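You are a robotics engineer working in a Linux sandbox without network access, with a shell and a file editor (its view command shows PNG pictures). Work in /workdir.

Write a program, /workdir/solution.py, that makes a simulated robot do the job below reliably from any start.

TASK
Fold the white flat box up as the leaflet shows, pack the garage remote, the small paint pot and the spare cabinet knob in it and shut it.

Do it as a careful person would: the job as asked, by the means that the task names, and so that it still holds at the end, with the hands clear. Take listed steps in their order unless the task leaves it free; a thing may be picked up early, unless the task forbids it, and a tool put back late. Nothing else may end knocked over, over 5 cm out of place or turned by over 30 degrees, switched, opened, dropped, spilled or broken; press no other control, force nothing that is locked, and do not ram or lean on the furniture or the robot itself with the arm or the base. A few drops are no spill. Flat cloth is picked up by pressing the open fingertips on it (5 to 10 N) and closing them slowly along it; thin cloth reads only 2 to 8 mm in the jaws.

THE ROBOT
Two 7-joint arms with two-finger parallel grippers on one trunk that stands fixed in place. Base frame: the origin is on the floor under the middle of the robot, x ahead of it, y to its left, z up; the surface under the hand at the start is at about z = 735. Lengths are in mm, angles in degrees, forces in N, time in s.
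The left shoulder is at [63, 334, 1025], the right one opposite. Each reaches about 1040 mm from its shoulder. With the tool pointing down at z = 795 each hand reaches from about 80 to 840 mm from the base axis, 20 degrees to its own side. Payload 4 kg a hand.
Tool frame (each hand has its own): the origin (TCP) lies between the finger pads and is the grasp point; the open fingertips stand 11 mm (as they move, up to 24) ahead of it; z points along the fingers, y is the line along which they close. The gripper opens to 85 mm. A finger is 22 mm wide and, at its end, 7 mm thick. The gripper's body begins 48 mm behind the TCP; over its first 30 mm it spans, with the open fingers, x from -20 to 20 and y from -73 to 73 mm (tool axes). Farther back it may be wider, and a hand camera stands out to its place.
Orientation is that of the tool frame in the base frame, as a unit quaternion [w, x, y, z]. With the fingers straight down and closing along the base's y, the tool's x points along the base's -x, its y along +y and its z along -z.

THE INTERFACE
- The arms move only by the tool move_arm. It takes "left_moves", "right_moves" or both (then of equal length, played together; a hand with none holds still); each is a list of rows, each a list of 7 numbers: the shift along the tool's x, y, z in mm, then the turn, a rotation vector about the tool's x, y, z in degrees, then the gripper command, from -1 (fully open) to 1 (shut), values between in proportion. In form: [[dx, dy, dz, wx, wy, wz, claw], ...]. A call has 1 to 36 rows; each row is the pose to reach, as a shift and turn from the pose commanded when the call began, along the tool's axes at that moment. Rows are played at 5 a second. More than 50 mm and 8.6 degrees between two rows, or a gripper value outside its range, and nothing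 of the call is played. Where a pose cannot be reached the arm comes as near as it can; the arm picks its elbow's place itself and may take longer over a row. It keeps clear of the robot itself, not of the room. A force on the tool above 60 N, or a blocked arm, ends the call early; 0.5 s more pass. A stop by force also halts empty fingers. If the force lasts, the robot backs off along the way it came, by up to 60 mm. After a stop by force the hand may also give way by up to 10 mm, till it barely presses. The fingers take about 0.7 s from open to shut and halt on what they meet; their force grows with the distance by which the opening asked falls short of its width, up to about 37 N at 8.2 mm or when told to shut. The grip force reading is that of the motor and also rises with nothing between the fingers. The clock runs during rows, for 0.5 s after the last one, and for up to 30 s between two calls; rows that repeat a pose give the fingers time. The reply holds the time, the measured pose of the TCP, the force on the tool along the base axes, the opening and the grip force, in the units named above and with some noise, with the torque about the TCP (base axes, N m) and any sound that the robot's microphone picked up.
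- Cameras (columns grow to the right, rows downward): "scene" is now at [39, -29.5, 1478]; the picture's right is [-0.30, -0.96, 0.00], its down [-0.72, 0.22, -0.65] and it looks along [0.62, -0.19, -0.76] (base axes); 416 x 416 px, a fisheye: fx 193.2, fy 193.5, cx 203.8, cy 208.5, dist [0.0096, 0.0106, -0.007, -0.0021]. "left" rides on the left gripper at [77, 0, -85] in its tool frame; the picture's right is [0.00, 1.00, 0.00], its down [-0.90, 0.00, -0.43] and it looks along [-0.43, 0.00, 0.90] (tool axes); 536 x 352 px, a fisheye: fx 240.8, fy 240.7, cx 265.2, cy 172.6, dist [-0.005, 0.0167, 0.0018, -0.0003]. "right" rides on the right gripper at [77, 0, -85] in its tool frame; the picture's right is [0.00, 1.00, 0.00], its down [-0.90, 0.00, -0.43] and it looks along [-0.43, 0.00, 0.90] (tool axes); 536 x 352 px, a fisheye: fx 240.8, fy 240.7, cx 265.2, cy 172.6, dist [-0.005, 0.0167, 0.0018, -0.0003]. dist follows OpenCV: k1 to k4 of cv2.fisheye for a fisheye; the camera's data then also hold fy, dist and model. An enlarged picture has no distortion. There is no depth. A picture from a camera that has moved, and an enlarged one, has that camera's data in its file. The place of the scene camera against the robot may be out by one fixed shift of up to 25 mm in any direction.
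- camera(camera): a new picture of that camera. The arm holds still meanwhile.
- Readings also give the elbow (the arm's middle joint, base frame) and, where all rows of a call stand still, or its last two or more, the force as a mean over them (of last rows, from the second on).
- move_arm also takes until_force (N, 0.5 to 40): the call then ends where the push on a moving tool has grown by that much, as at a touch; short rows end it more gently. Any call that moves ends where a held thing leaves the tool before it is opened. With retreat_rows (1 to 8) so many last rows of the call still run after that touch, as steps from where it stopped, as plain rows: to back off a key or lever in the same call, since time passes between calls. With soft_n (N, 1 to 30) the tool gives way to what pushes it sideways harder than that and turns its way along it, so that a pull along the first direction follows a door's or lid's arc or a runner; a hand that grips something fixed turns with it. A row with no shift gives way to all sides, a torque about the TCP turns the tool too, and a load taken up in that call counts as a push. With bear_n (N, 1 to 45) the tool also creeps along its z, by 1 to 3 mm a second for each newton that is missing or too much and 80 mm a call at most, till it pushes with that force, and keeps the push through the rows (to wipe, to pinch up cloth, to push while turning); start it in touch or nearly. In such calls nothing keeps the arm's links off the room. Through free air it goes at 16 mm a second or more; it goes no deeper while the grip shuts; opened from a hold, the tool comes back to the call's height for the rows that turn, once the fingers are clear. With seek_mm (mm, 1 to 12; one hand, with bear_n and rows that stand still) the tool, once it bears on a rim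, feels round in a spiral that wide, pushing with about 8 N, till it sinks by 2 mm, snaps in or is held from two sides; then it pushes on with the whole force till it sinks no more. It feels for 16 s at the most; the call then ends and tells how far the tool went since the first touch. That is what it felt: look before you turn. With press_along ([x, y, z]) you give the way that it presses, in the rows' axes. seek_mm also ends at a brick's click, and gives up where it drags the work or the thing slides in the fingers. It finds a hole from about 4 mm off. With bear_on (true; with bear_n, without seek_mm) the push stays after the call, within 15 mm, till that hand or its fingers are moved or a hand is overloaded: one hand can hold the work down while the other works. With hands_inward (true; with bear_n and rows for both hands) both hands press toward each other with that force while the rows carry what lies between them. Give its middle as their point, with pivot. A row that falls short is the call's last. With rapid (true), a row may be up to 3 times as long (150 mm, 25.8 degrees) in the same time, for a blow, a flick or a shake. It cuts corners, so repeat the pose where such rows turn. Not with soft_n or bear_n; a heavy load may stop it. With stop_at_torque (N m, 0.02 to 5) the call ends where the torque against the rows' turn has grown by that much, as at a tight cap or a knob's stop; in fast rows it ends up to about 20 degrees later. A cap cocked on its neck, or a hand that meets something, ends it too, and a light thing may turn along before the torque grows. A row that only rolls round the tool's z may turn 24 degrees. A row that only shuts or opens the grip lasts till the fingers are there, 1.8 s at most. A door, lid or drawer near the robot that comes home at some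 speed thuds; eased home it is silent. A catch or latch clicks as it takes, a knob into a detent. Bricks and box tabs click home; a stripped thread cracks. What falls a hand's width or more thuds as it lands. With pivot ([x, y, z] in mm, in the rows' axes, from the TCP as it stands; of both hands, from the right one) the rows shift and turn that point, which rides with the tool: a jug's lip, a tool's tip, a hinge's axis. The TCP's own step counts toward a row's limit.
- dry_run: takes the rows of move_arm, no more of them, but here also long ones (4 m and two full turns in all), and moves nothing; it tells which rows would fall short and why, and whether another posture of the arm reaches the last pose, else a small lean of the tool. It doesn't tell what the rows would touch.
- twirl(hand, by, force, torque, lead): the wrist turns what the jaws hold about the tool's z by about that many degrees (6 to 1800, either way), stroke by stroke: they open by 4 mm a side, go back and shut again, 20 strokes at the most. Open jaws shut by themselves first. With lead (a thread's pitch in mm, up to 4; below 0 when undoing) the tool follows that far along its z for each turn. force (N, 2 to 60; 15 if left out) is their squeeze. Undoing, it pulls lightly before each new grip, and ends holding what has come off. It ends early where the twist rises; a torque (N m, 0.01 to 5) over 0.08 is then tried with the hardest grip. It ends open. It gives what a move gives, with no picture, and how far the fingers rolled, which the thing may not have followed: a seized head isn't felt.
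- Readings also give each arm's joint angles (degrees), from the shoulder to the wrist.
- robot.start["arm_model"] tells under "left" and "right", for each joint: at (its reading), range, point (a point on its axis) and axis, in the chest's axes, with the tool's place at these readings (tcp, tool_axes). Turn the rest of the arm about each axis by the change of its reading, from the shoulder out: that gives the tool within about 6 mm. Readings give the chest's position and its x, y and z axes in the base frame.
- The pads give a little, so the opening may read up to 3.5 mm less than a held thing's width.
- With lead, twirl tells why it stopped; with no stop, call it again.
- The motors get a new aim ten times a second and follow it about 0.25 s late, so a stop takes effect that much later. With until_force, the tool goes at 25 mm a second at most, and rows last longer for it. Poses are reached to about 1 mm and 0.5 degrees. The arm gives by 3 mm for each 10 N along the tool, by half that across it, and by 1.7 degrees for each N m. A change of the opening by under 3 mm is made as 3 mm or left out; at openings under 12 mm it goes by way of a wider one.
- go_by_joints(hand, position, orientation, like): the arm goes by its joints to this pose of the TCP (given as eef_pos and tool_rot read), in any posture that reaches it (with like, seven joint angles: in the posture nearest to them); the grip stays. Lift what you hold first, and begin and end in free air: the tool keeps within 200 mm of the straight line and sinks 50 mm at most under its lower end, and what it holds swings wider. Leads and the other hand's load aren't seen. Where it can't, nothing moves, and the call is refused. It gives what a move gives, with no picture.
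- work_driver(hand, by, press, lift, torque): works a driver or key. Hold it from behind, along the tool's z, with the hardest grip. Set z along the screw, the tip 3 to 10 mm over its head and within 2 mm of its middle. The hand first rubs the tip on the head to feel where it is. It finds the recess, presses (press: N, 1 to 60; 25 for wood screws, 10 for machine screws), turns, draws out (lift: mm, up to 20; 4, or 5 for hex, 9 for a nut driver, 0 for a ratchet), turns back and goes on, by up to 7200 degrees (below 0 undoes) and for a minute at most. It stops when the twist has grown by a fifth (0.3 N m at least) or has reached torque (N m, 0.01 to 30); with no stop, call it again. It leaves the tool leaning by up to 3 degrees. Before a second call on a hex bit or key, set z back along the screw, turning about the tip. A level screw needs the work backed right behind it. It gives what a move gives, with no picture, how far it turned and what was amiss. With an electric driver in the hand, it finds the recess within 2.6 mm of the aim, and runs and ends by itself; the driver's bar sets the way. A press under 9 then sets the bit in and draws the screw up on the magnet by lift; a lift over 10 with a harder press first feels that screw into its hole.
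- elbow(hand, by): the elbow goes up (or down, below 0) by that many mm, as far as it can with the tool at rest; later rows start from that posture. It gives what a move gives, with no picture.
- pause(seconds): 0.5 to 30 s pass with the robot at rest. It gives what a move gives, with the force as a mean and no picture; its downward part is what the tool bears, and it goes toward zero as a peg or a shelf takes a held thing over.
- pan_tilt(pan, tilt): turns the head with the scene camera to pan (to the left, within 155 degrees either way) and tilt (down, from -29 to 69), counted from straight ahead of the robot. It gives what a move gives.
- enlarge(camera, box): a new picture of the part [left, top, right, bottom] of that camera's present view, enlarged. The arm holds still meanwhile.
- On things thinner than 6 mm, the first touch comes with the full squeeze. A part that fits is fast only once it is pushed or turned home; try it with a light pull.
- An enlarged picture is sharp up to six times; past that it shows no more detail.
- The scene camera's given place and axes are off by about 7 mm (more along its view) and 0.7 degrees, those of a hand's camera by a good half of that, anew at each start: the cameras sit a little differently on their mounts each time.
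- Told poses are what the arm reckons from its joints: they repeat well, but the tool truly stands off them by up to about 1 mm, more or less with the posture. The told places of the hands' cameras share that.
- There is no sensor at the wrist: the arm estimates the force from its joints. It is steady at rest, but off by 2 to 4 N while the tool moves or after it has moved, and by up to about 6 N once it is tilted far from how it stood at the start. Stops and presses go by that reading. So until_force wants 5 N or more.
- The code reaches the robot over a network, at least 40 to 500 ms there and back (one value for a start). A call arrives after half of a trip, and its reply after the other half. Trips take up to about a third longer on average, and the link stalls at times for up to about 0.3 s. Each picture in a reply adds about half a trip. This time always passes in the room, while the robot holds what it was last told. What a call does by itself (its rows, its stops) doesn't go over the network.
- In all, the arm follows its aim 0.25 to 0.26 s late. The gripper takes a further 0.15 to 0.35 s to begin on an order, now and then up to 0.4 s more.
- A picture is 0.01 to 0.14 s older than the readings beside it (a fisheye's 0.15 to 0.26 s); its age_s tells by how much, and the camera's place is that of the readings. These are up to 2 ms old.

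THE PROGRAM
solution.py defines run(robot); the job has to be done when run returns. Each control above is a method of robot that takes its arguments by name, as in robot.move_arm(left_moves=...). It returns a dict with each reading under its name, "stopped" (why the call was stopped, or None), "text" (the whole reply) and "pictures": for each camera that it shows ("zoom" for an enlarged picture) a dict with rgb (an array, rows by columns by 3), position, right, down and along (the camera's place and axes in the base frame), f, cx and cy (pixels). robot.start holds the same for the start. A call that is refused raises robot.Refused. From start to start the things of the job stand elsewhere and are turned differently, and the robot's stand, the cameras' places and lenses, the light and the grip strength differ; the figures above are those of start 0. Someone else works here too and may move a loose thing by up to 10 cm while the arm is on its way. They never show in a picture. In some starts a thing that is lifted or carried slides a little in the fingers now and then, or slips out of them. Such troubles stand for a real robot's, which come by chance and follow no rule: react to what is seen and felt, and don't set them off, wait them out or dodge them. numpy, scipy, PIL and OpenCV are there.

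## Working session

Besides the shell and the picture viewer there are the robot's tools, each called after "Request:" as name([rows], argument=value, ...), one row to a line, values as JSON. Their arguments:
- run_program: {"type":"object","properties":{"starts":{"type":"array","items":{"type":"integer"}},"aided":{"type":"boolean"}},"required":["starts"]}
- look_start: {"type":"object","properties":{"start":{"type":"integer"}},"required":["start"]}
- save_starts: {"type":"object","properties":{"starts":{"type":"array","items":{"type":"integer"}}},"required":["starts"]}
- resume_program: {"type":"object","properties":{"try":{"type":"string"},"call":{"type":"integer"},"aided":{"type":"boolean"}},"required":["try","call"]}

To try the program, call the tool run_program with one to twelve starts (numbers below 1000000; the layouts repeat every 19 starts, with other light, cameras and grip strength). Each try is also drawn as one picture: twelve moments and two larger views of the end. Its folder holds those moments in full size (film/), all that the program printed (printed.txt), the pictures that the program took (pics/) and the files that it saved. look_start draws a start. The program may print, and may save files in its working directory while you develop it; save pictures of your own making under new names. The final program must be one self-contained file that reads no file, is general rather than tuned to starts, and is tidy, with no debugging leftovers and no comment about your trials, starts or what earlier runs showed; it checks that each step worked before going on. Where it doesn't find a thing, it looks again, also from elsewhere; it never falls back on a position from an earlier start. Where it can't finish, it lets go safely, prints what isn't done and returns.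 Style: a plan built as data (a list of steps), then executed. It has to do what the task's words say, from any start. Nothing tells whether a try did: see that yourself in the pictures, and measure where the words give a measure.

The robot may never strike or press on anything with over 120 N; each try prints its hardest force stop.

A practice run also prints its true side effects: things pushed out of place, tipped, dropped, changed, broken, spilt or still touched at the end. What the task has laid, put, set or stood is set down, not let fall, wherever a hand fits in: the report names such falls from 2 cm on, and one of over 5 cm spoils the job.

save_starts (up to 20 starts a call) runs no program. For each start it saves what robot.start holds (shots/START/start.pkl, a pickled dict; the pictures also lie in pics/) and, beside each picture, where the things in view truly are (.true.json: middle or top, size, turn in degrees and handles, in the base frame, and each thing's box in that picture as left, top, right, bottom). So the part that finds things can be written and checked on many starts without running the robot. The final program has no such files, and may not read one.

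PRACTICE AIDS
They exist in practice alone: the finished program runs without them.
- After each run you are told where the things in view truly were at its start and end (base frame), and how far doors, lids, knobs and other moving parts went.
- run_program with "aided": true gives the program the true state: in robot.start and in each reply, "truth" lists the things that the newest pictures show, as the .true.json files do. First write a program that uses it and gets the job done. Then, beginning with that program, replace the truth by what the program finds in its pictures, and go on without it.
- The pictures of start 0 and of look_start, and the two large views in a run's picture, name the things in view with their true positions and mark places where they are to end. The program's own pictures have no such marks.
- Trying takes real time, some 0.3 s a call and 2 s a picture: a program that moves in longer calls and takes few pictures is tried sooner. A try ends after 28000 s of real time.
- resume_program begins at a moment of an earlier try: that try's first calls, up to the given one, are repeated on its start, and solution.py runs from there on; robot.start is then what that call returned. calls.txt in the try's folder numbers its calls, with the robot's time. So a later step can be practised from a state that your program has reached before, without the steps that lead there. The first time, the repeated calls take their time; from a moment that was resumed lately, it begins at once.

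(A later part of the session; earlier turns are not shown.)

View /workdir/v/all_scene.png

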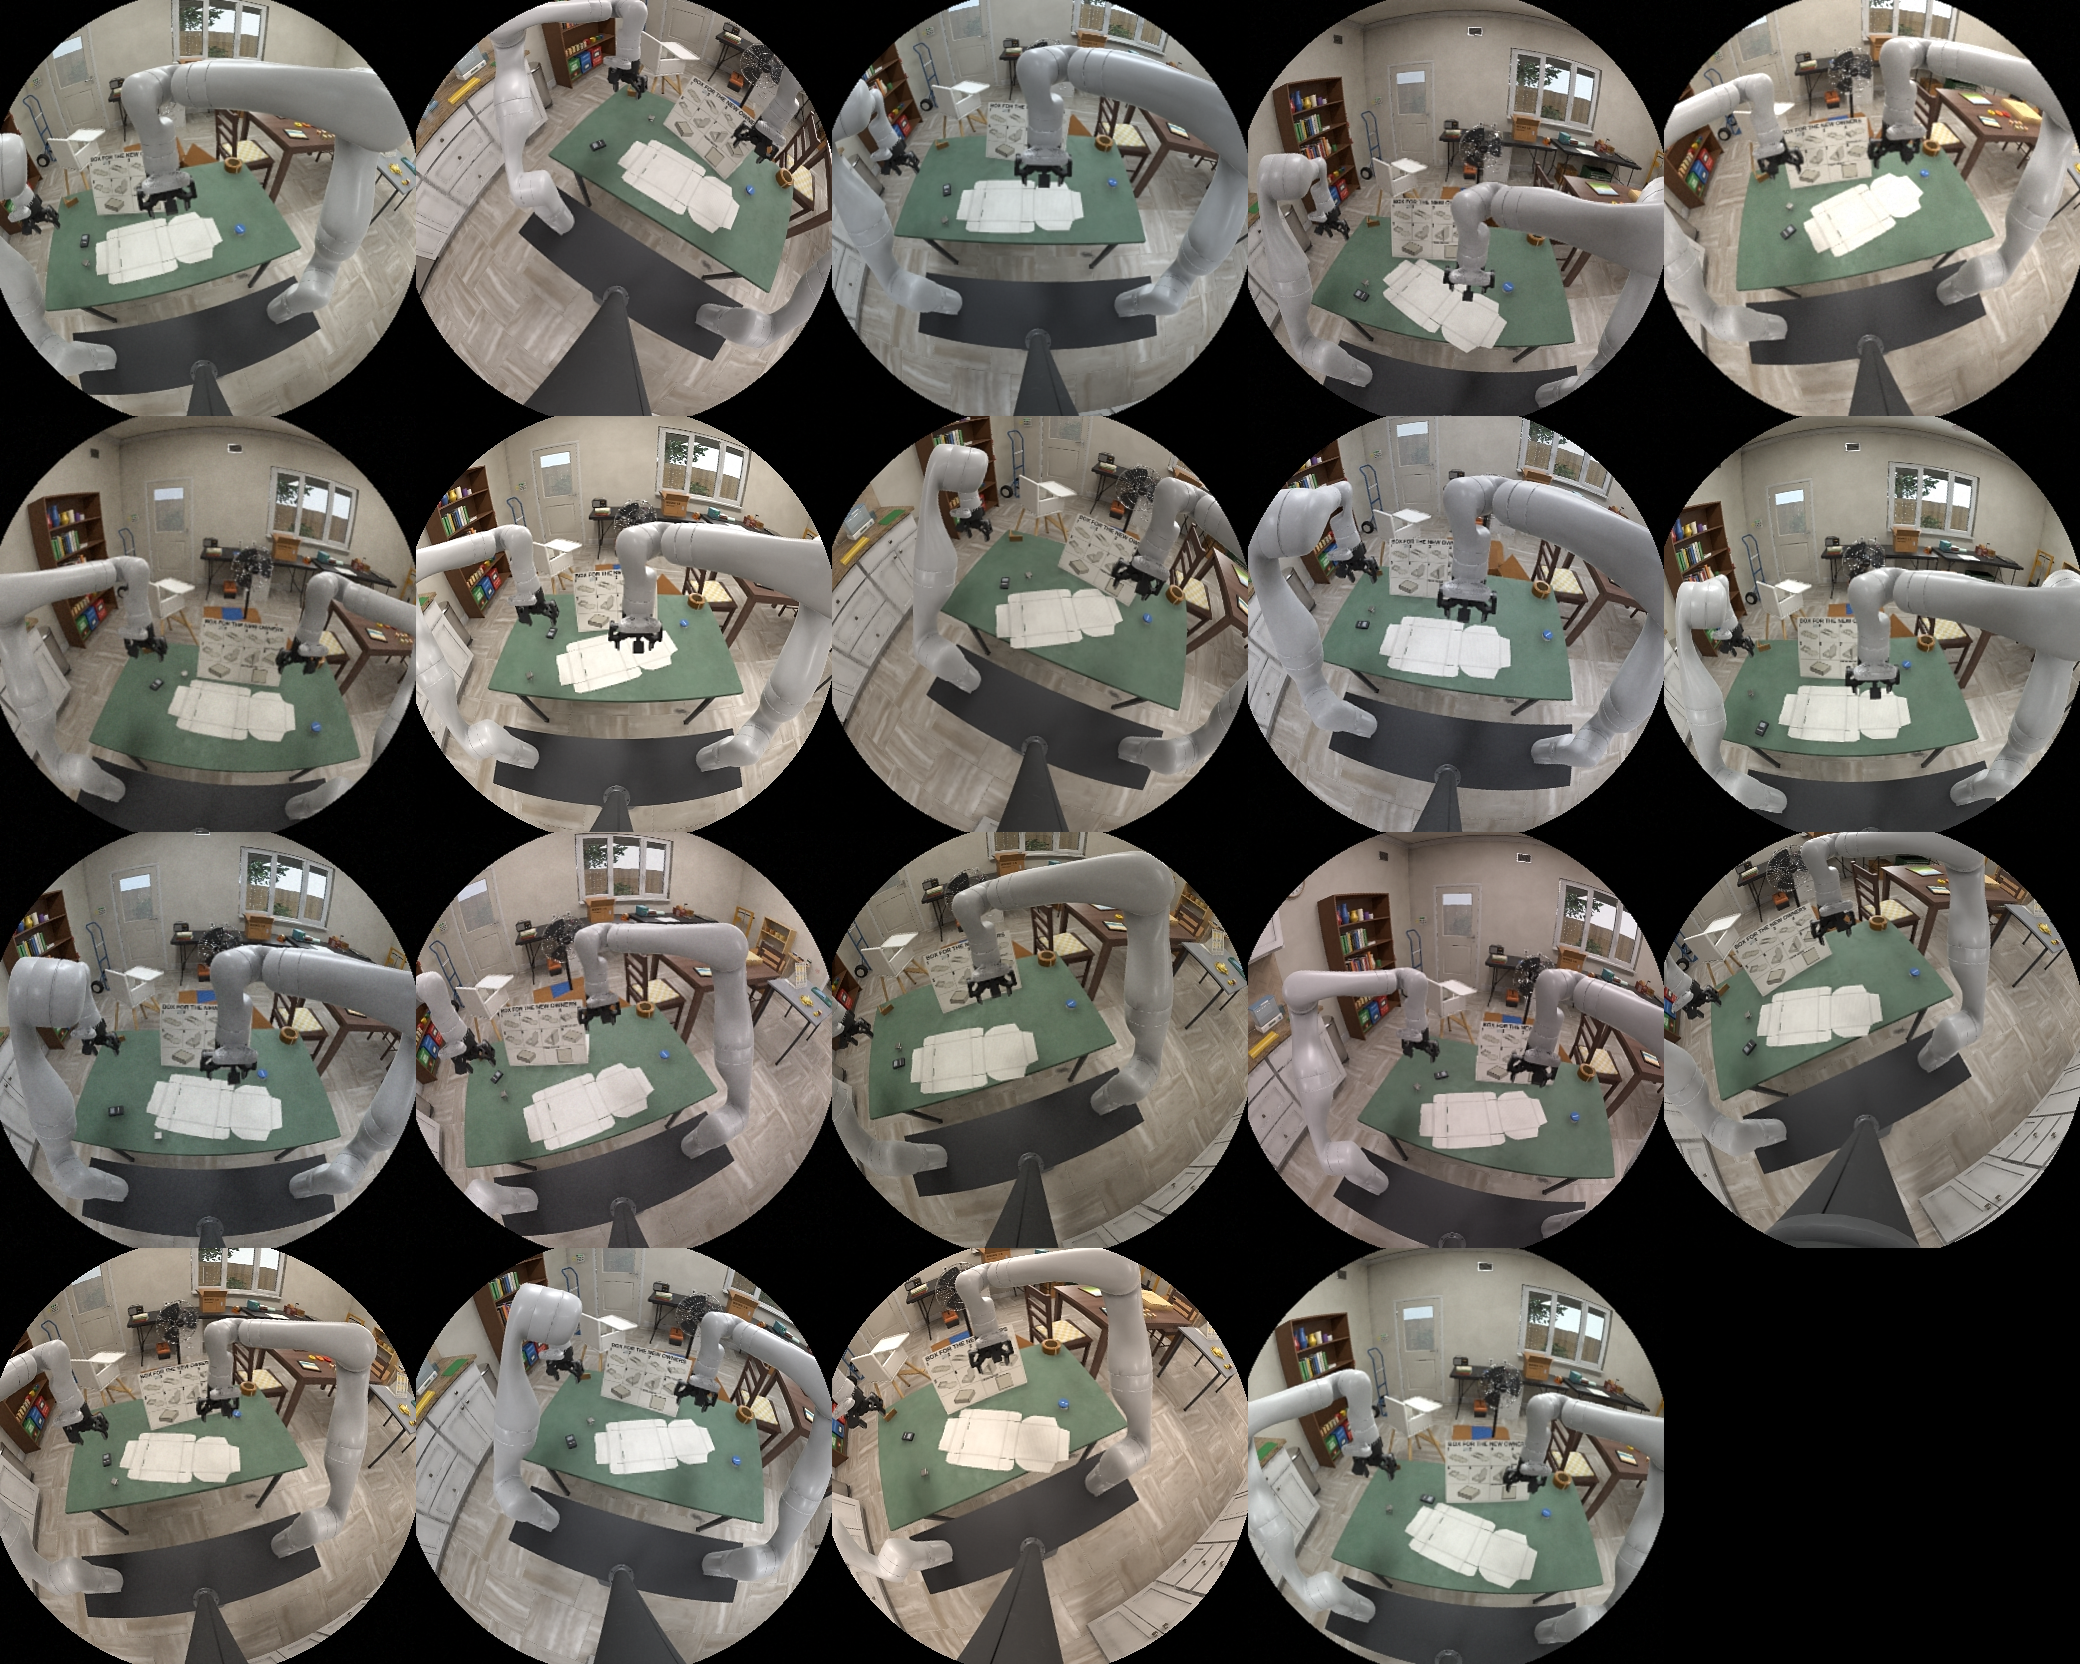

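View /workdir/v/all_right.png

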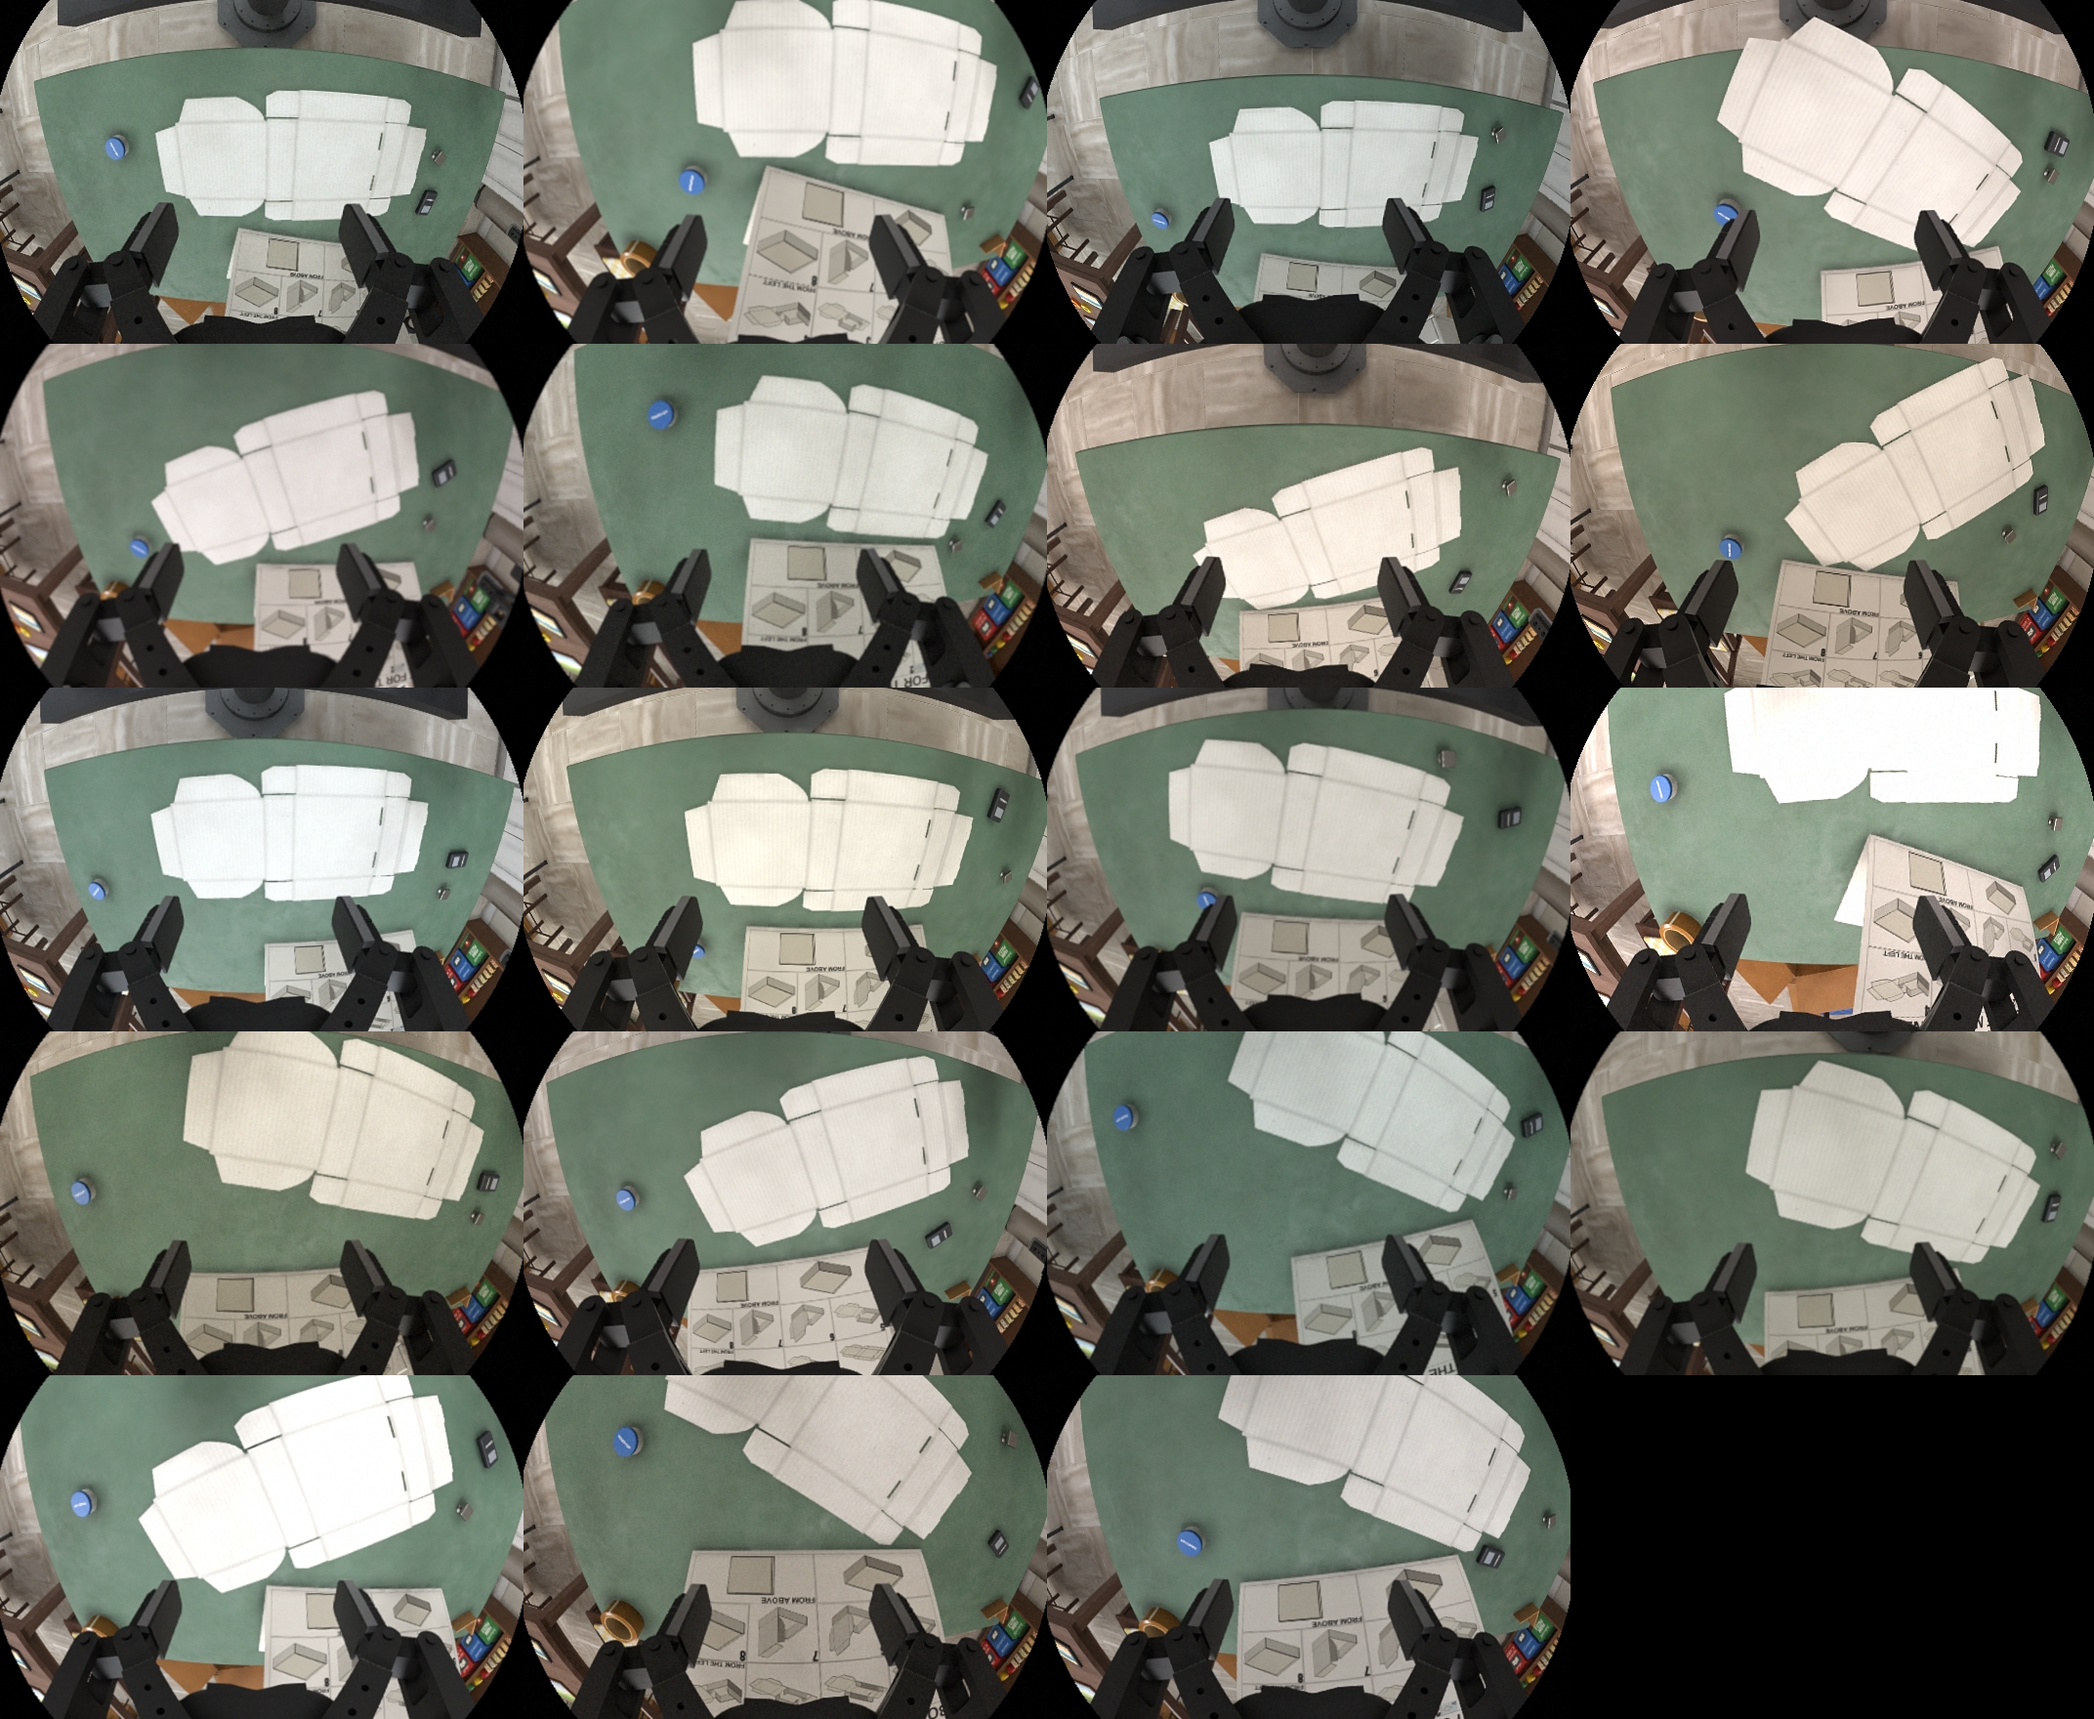

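```bash
cd /workdir && python3 -c "import mujoco;print(mujoco.__version__)"; cat > solution.py <<'E'
import numpy as np, json
def run(robot):
    r=robot.pan_tilt(pan=0,tilt=48)
    print(r['text'])
    print(json.dumps(robot.start.get('truth')))
    r=robot.move_arm(left_moves=[[0,40*i,0,0,0,0,-1] for i in range(1,6)],right_moves=[[0,-40*i,0,0,0,0,-1] for i in range(1,6)])
    print(r['text']); print(list(r['pictures']))
    r=robot.camera(camera='scene')
    print(json.dumps(r.get('truth')))
    r=robot.enlarge(camera='scene',box=[148,130,252,222])
    print({k:v for k,v in r['pictures']['zoom'].items() if k!='rgb'}, r['pictures']['zoom']['rgb'].shape)
    r=robot.enlarge(camera='scene',box=[148,140,208,200])
    r=robot.enlarge(camera='scene',box=[192,140,252,200])
    r=robot.enlarge(camera='scene',box=[150,180,310,300])
E
```

```text
3.10.0
```

Request:
run_program(starts=[4], aided=true)

```text
start 4: the program ran to its end; ended at 6 s after 7 calls; force stops 0; side effects: none; picture: runs/002_start4/film.png
truly, at the start (base frame, mm): white flat box middle [477.0, -38.0, 736.0], turned -161.0 degrees; garage remote middle [453.0, 250.0, 743.0], turned -145.0 degrees; white flat box inside top [477.0, -39.0, 738.0], turned -161.0 degrees; small paint pot middle [641.0, -450.0, 748.0], turned -123.0 degrees; spare cabinet knob middle [583.0, 241.0, 747.0], turned -40.0 degrees; white flat box left front ear middle [545.0, 110.0, 736.0], turned to -0.0 degrees (shut 90.0, open 0.0); white flat box inner wall middle [419.0, 130.0, 736.0], turned to -0.0 degrees (shut 90.0, open 0.0); white flat box wall top middle [428.0, 102.0, 736.0], turned to -0.0 degrees (shut 90.0, open 0.0); white flat box front wall middle [438.0, 74.0, 736.0],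 turned to -0.0 degrees (shut 90.0, open 0.0); white flat box left side middle [584.0, -1.0, 736.0], turned to 0.0 degrees (shut 90.0, open 0.0); white flat box right back ear middle [408.0, -186.0, 736.0], turned to 0.0 degrees (shut 90.0, open 0.0); white flat box back wall middle [515.0, -149.0, 736.0], turned to -0.0 degrees (shut 90.0, open 0.0); white flat box right side middle [370.0, -74.0, 736.0], turned to 0.0 degrees (shut 90.0, open 0.0); white flat box right lid wing middle [456.0, -293.0, 736.0], turned to 0.0 degrees (shut 90.0, open 0.0); leaflet middle [790.0, 28.0, 868.0], turned -92.0 degrees; white flat box right front ear middle [332.0, 37.0, 736.0], turned to -0.0 degrees (shut 90.0, open 0.0)
truly, at the end (base frame, mm): white flat box middle [477.0, -38.0, 736.0], turned -161.0 degrees; garage remote middle [453.0, 250.0, 743.0], turned -145.0 degrees; white flat box inside top [477.0, -39.0, 738.0], turned -161.0 degrees; small paint pot middle [641.0, -450.0, 748.0], turned -123.0 degrees; spare cabinet knob middle [583.0, 241.0, 747.0], turned -40.0 degrees; white flat box right lid wing middle [456.0, -293.0, 736.0], turned to 0.0 degrees (shut 90.0, open 0.0); white flat box lid flap middle [587.0, -359.0, 736.0], turned to 0.0 degrees (shut 90.0, open 0.0); white flat box lid middle [552.0, -256.0, 736.0], turned to 0.0 degrees (shut 90.0, open 0.0); white flat box inner wall middle [419.0, 130.0, 736.0], turned to -0.0 degrees (shut 90.0, open 0.0); white flat box left front ear middle [545.0, 110.0, 736.0], turned to -0.0 degrees (shut 90.0, open 0.0); white flat box right back ear middle [408.0, -186.0, 736.0], turned to 0.0 degrees (shut 90.0, open 0.0); white flat box wall top middle [428.0, 102.0, 736.0], turned to -0.0 degrees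 (shut 90.0, open 0.0); white flat box back wall middle [515.0, -149.0, 736.0], turned to -0.0 degrees (shut 90.0, open 0.0); white flat box front wall middle [438.0, 74.0, 736.0], turned to -0.0 degrees (shut 90.0, open 0.0); cardboard corner protector middle [850.0, 420.0, 755.0], turned -65.0 degrees; white flat box left lid wing middle [650.0, -226.0, 736.0], turned to 0.0 degrees (shut 90.0, open 0.0)
truly, parts that move: white flat box left front ear turns from 90 (shut) to 0 (open) degrees: -0 at the start, -0 to -0 on the way, -0 at the end; white flat box inner wall turns from 90 (shut) to 0 (open) degrees: -0 at the start, -0 to -0 on the way, -0 at the end; white flat box wall top turns from 90 (shut) to 0 (open) degrees: -0 at the start, -0 to -0 on the way, -0 at the end; white flat box front wall turns from 90 (shut) to 0 (open) degrees: -0 at the start, -0 to -0 on the way, -0 at the end; white flat box left side turns from 90 (shut) to 0 (open) degrees: 0 at the start, 0 to 0 on the way, 0 at the end; white flat box right back ear turns from 90 (shut) to 0 (open) degrees: 0 at the start, 0 to 0 on the way, 0 at the end; white flat box back wall turns from 90 (shut) to 0 (open) degrees: -0 at the start, -0 to -0 on the way, -0 at the end; white flat box right side turns from 90 (shut) to 0 (open) degrees: 0 at the start, 0 to 0 on the way, 0 at the end
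g", "centre": [456.0, -293.0, 736.0], "handles": [[445.0, -310.0, 736.0]], "moves": "turns", "axis": [-0.33, 0.95, 0.0], "pivot": [474.0, -283.0, 736.0], "now": 0.0, "shut_open": [90.0, 0.0]}, {"name": "white flat box lid flap", "centre": [587.0, -359.0, 736.0], "handles": [[592.0, -373.0, 736.0]], "moves": "turns", "axis": [-0.95, -0.33, 0.0], "pivot": [580.0, -338.0, 736.0], "now": 0.0, "shut_open": [90.0, 0.0]}, {"name": "white flat box lid", "centre": [552.0, -256.0, 736.0], "moves": "turns", "axis": [-0.95, -0.33, 0.0], "pivot": [524.0, -174.0, 736.0], "now": 0.0, "shut_open": [90.0, 0.0]}, {"name": "white flat box inner wall", "centre": [419.0, 130.0, 736.0], "handles": [[413.0, 147.0, 736.0]], "moves": "turns", "axis": [0.95, 0.33, 0.0], "pivot": [427.0, 106.0, 736.0], "now": -0.0, "shut_open": [90.0, 0.0]}, {"name": "white flat box left front ear", "centre": [545.0, 110.0, 736.0], "handles": [[528.0, 128.0, 736.0]], "moves": "turns", "axis": [0.95, 0.33, 0.0], "pivot": [556.0, 83.0, 736.0], "now": -0.0, "shut_open": [90.0, 0.0]}, {"name": "white flat box right back ear", "centre": [408.0, -186.0, 736.0], "handles": [[420.0, -206.0, 736.0]], "moves": "turns", "axis": [-0.95, -0.33, 0.0], "pivot": [398.0, -158.0, 736.0], "now": 0.0, "shut_open": [90.0, 0.0]}, {"name": "white flat box wall top", "centre": [428.0, 102.0, 736.0], "moves": "turns", "axis": [0.95, 0.33, 0.0], "pivot": [430.0, 99.0, 736.0], "now": -0.0, "shut_open": [90.0, 0.0]}, {"name": "white flat box back wall", "centre": [515.0, -149.0, 736.0], "moves": "turns", "axis": [-0.95, -0.33, 0.0], "pivot": [507.0, -124.0, 736.0], "now": -0.0, "shut_open": [90.0, 0.0]}, {"name": "white flat box front wall", "centre": [438.0, 74.0, 736.0], "moves": "turns", "axis": [0.95, 0.33, 0.0], "pivot": [447.0, 49.0, 736.0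], "now": -0.0, "shut_open": [90.0, 0.0]}, {"name": "cardboard corner protector", "centre": [850.0, 420.0, 755.0], "size": [80.0, 80.0, 40.0], "yaw": -65.0, "tilt": 0, "foot_top_z": [735.0, 775.0]}, {"name": "white flat box left lid wing", "centre": [650.0, -226.0, 736.0], "handles": [[670.0, -233.0, 736.0]], "moves": "turns", "axis": [0.33, -0.95, 0.0], "pivot": [630.0, -230.0, 736.0], "now": 0.0, "shut_open": [90.0, 0.0]}]
{'position': array([  45.1,   -0. , 1480.1]), 'right': array([-8.e-04, -1.e+00,  0.e+00]), 'down': array([-7.422e-01,  6.000e-04, -6.702e-01]), 'along': array([ 6.702e-01, -5.000e-04, -7.422e-01]), 'f': 712.6, 'cx': 223.9, 'cy': 339.4, 'age_s': 0.201} (416, 416, 3)
```

```bash
cd /workdir && ls -R runs/; cat runs/002_start4/calls.txt; cut -c1-300 runs/002_start4/printed.txt | head -60; python3 - <<'E'
from PIL import Image
import glob
fs=sorted(glob.glob('runs/002_start4/pics/*zoom*.png'))
M=Image.new('RGB',(832*2,832*2))
for i,f in enumerate(fs):
    im=Image.open(f); M.paste(im.resize((im.width*2,im.height*2),Image.LANCZOS),(832*(i%2),832*(i//2)))
M.save('v/a.png')
E
```

```text
runs/:
002_start4

runs/002_start4:
calls.txt
film
film.png
pics
printed.txt
solution.py

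runs/002_start4/film:
00_0s.png
01_0s.png
02_0s.png
03_4s.png
04_4s.png
05_4s.png
06_4s.png
07_4s.png
08_4s.png
09_6s.png
10_6s.png
11_6s.png

runs/002_start4/pics:
000_left.json
000_left.png
000_right.json
000_right.png
000_scene.json
000_scene.png
003_scene.json
003_scene.png
004_zoom.json
004_zoom.png
005_zoom.json
005_zoom.png
006_zoom.json
006_zoom.png
007_zoom.json
007_zoom.png
1 1.3 s pan_tilt
2 3.3 s move_arm
3 3.7 s camera
4 4.2 s enlarge
5 4.7 s enlarge
6 5.2 s enlarge
7 5.7 s enlarge
t: 1.3
left_eef_pos: [517.9, 165.5, 1020.9]
left_tool_rot: [0.0, -0.001, 1.0, 0.0]
left_contact_force: [0.1, -0.2, 0.0]
left_wrist_torque: [0.02, 0.02, 0.0]
left_finger_gap: 85.1
left_grip_force: 0.2
left_joint angles: [-1.0, 29.5, -34.4, 77.3, 16.5, 78.2, 146.6]
left_elbow: [264.0, 339.9, 1393.0]
right_eef_pos: [426.5, -172.0, 1073.7]
right_tool_rot: [0.0, -0.001, 1.0, 0.0]
right_contact_force: [0.6, 0.3, 0.2]
right_wrist_torque: [-0.03, 0.09, 0.07]
right_finger_gap: 85.1
right_grip_force: 0.1
right_joint angles: [-10.5, 17.4, -45.8, 86.3, 12.5, 81.6, 144.3]
right_elbow: [177.9, -358.8, 1428.0]
chest position: [0.0, -0.1, 1024.7]
chest axes: [[1.0, 0.0, 0.0], [0.0, 1.0, 0.0], [0.0, 0.0, 1.0]]
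head pan, tilt: [0.0, 47.9]
[{"name": "white flat box", "centre": [477.0, -38.0, 736.0], "size": [173.0, 183.0, 3.0], "yaw": -161.0, "tilt": 0, "foot_top_z": [735.0, 738.0]}, {"name": "garage remote", "centre": [453.0, 250.0, 743.0], "size": [42.0, 70.0, 17.0], "yaw": -145.0, "tilt": 0, "foot_top_z": [735.0, 752.0]}, {"name": 
t: 3.3
left_eef_pos: [517.7, 365.8, 1021.0]
left_tool_rot: [0.0, -0.001, 1.0, -0.002]
left_contact_force: [0.5, -0.8, -0.1]
left_wrist_torque: [0.05, -0.04, 0.05]
left_finger_gap: 85.1
left_grip_force: 0.1
left_joint angles: [-26.7, 25.5, -33.8, 83.0, 14.2, 75.8, 171.9]
left_elbow: [216.0, 415.9, 1406.1]
right_eef_pos: [426.2, -372.3, 1074.0]
right_tool_rot: [0.001, -0.001, 1.0, 0.002]
right_contact_force: [-0.4, -0.5, 0.2]
right_wrist_torque: [0.14, 0.1, -0.01]
right_finger_gap: 85.1
right_grip_force: 0.0
right_joint angles: [-47.9, 13.6, -51.6, 91.3, 10.6, 80.2, 175.5]
right_elbow: [117.1, -404.9, 1435.0]
left joints allow a turn about the tool's z of: [40.0, -360.0]
right joints allow a turn about the tool's z of: [360.0, 0.0]
chest position: [0.0, -0.1, 1024.7]
chest axes: [[1.0, 0.0, 0.0], [0.0, 1.0, 0.0], [0.0, 0.0, 1.0]]
head pan, tilt: [0.0, 47.9]
[]
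[{"name": "white flat box", "centre": [477.0, -38.0, 736.0], "size": [173.0, 183.0, 3.0], "yaw": -161.0, "tilt": 0, "foot_top_z": [735.0, 738.0]}, {"name": "garage remote", "centre": [453.0, 250.0, 743.0], "size": [42.0, 70.0, 17.0], "yaw": -145.0, "tilt": 0, "foot_top_z": [735.0, 752.0]}, {"name": 
{'position': array([  45.1,   -0. , 1480.1]), 'right': array([-8.e-04, -1.e+00,  0.e+00]), 'down': array([-7.422e-01,  6.000e-04, -6.702e-01]), 'along': array([ 6.702e-01, -5.000e-04, -7.422e-01]), 'f': 712.6, 'cx': 223.9, 'cy': 339.4, 'age_s': 0.201} (416, 416, 3)
```

View /workdir/v/a.png

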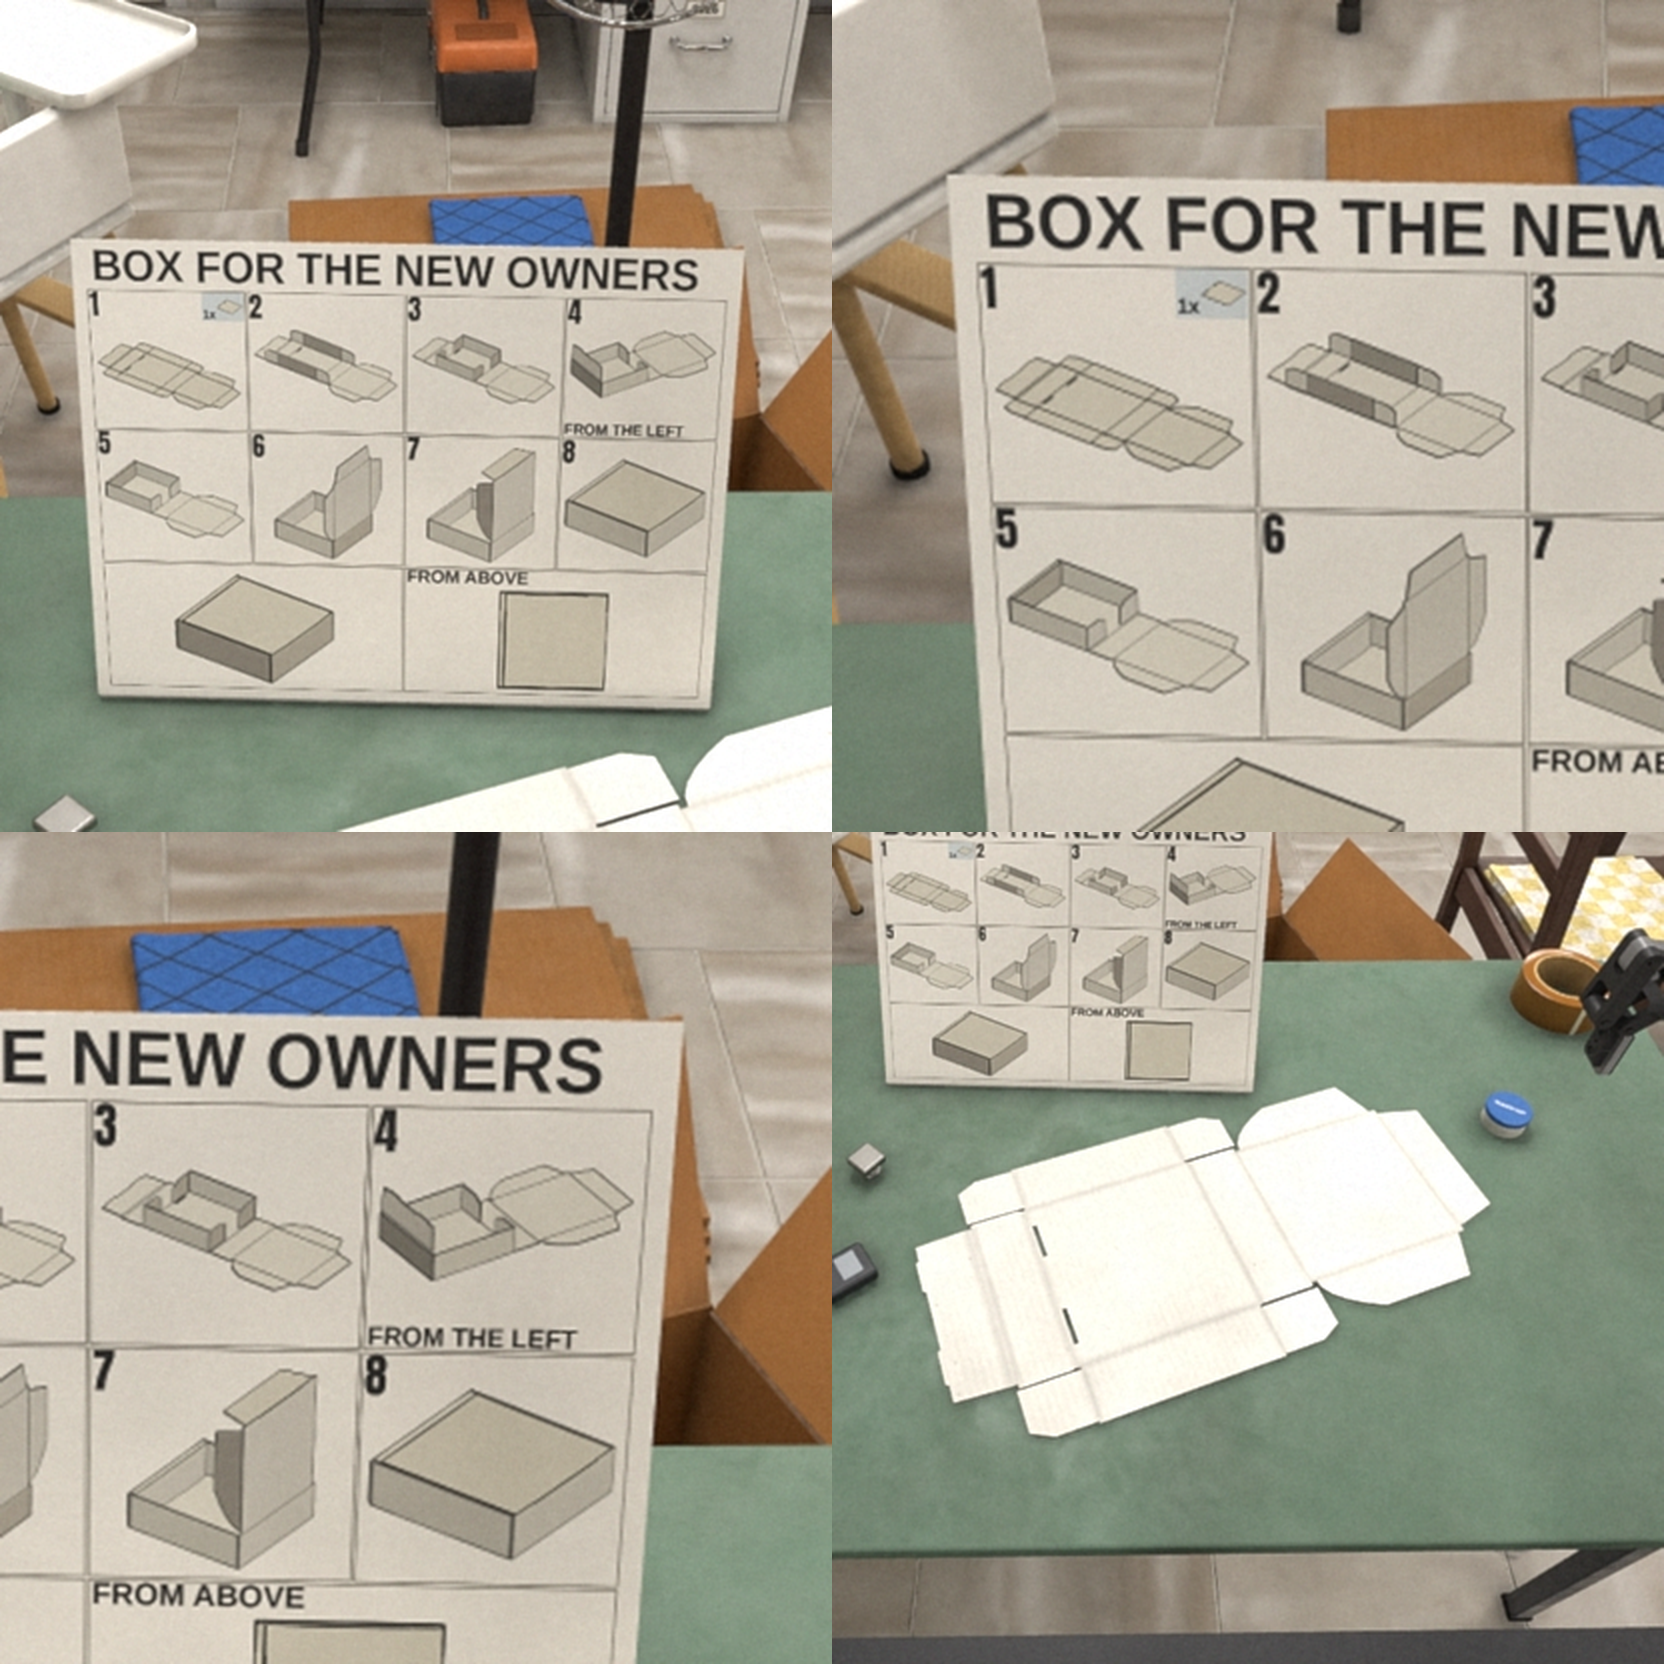

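View /workdir/runs/002_start4/film.png

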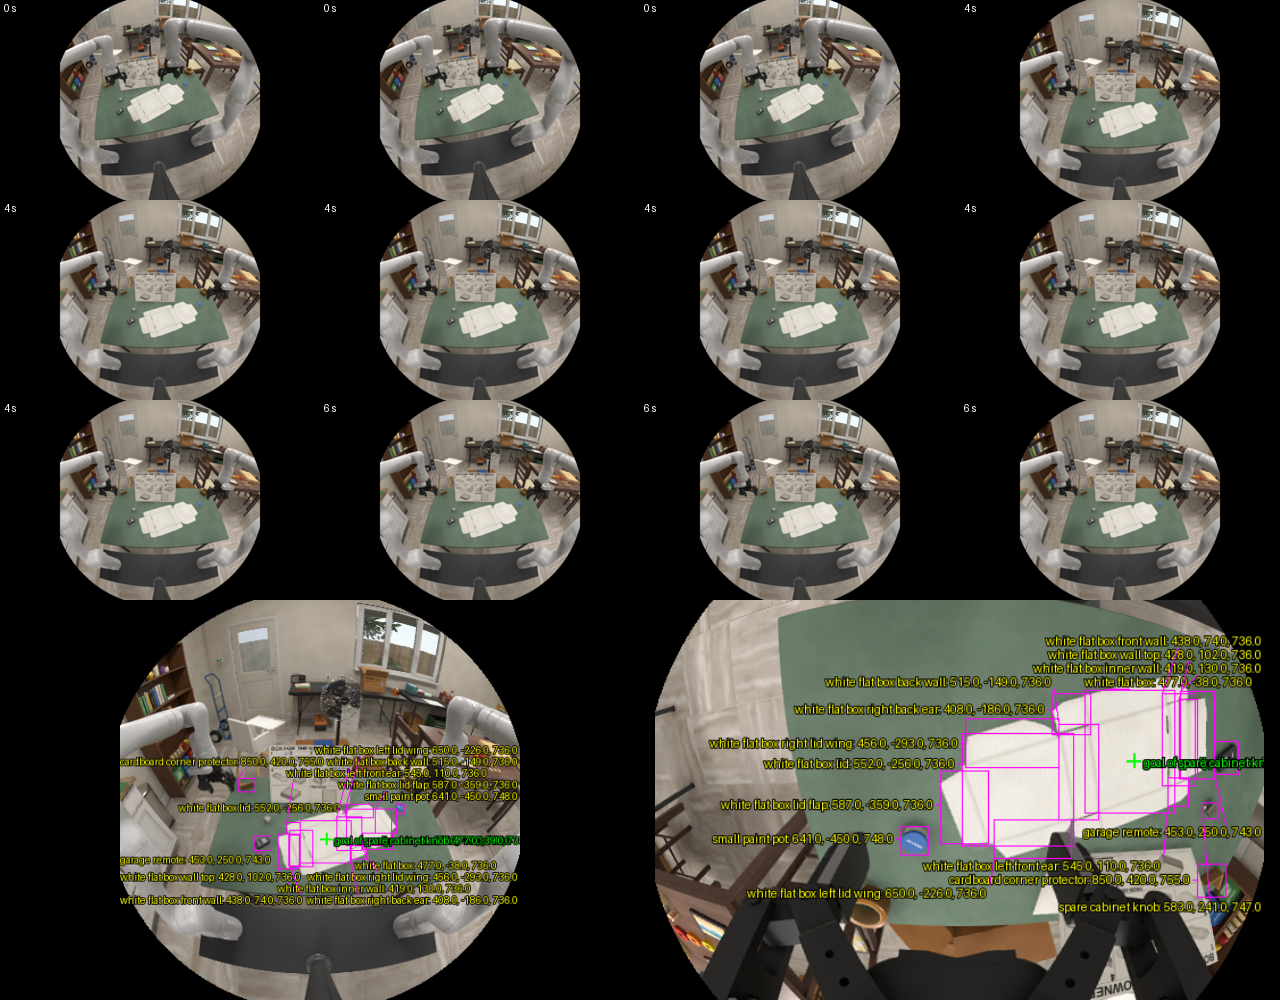

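```bash
cd /workdir
python3 - <<'E'
import json,numpy as np,collections
from scipy.optimize import least_squares
D=[]
for s in range(19):
    T={}
    for c in ['scene','left','right']:
        for t in json.load(open(f'shots/{s}/pics/000_{c}.true.json'))['things']: T[t['name']]=t
    D.append(T)
P={}
obs=[]
for s,T in enumerate(D):
    for n,t in T.items():
        if not n.startswith('white flat box'): continue
        for k in ['centre','pivot','top']:
            if k in t: obs.append((s,(n[15:],k),np.array(t[k][:2])))
        if 'handles' in t: obs.append((s,(n[15:],'h'),np.array(t['handles'][0][:2])))
keys=sorted({o[1] for o in obs})
pose=np.array([[*T['white flat box']['centre'][:2],np.radians((T['white flat box']['yaw']%360)-180)] for T in D])
def R(a): return np.array([[np.cos(a),-np.sin(a)],[np.sin(a),np.cos(a)]])
def f(x):
    p=x[:57].reshape(19,3);q=x[57:].reshape(-1,2)
    r=[p[s,:2]+R(p[s,2])@q[keys.index(k)]-v for s,k,v in obs]
    return np.r_[np.ravel(r),100*q[keys.index(('','centre'))],100*q[keys.index(('lid flap','pivot'))][0]]
x=least_squares(f,np.r_[pose.ravel(),np.zeros(2*len(keys))]).x
print(np.abs(f(x)).max())
for k,q in zip(keys,x[57:].reshape(-1,2)): print(k,q.round(1),sum(o[1]==k for o in obs))
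np.save('true_poses.npy',x[:57].reshape(19,3))
json.dump({f'{k[0]}|{k[1]}':list(q) for k,q in zip(keys,x[57:].reshape(-1,2))},open('keypts.json','w'))
E
```

```text
0.679179832417617
('', 'centre') [ 0. -0.] 19
('back wall', 'centre') [ 1.000e-01 -1.181e+02] 19
('back wall', 'pivot') [  0.  -91.5] 19
('front wall', 'centre') [  0.  118.4] 16
('front wall', 'pivot') [ 0.1 91.7] 16
('inner wall', 'centre') [-1.000e-01  1.777e+02] 19
('inner wall', 'h') [ -0.  195.8] 19
('inner wall', 'pivot') [ -0.  151.5] 19
('inside', 'top') [ 0.1 -1.6] 19
('left back ear', 'centre') [ 113.  -117.4] 12
('left back ear', 'h') [ 102.4 -140.2] 12
('left back ear', 'pivot') [113.8 -88.2] 12
('left front ear', 'centre') [113.  117.6] 15
('left front ear', 'h') [102.4 140.4] 15
('left front ear', 'pivot') [113.9  88.3] 15
('left lid wing', 'centre') [ 102.8 -234.7] 12
('left lid wing', 'h') [ 119.  -246.9] 12
('left lid wing', 'pivot') [  82.  -231.3] 12
('left side', 'centre') [113.1  -0. ] 11
('left side', 'pivot') [86.4  0.1] 11
('lid', 'centre') [   0.  -231.3] 18
('lid', 'pivot') [   0.  -144.5] 18
('lid flap', 'centre') [ 2.000e-01 -3.395e+02] 13
('lid flap', 'h') [ 2.000e-01 -3.545e+02] 13
('lid flap', 'pivot') [  -0.  -317.4] 13
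('right back ear', 'centre') [-113.  -117.4] 13
('right back ear', 'h') [-108.8 -140.1] 13
('right back ear', 'pivot') [-113.6  -88.1] 13
('right front ear', 'centre') [-112.9  117.6] 13
('right front ear', 'h') [-108.7  140.4] 13
('right front ear', 'pivot') [-113.7   88.3] 13
('right lid wing', 'centre') [-102.8 -234.7] 17
('right lid wing', 'h') [-119.  -247.1] 17
('right lid wing', 'pivot') [ -82.1 -231.2] 17
('right side', 'centre') [-1.133e+02  1.000e-01] 10
('right side', 'pivot') [-86.4   0.1] 10
('wall top', 'centre') [-1.000e-01  1.483e+02] 17
('wall top', 'pivot') [  0.  144.6] 17
```

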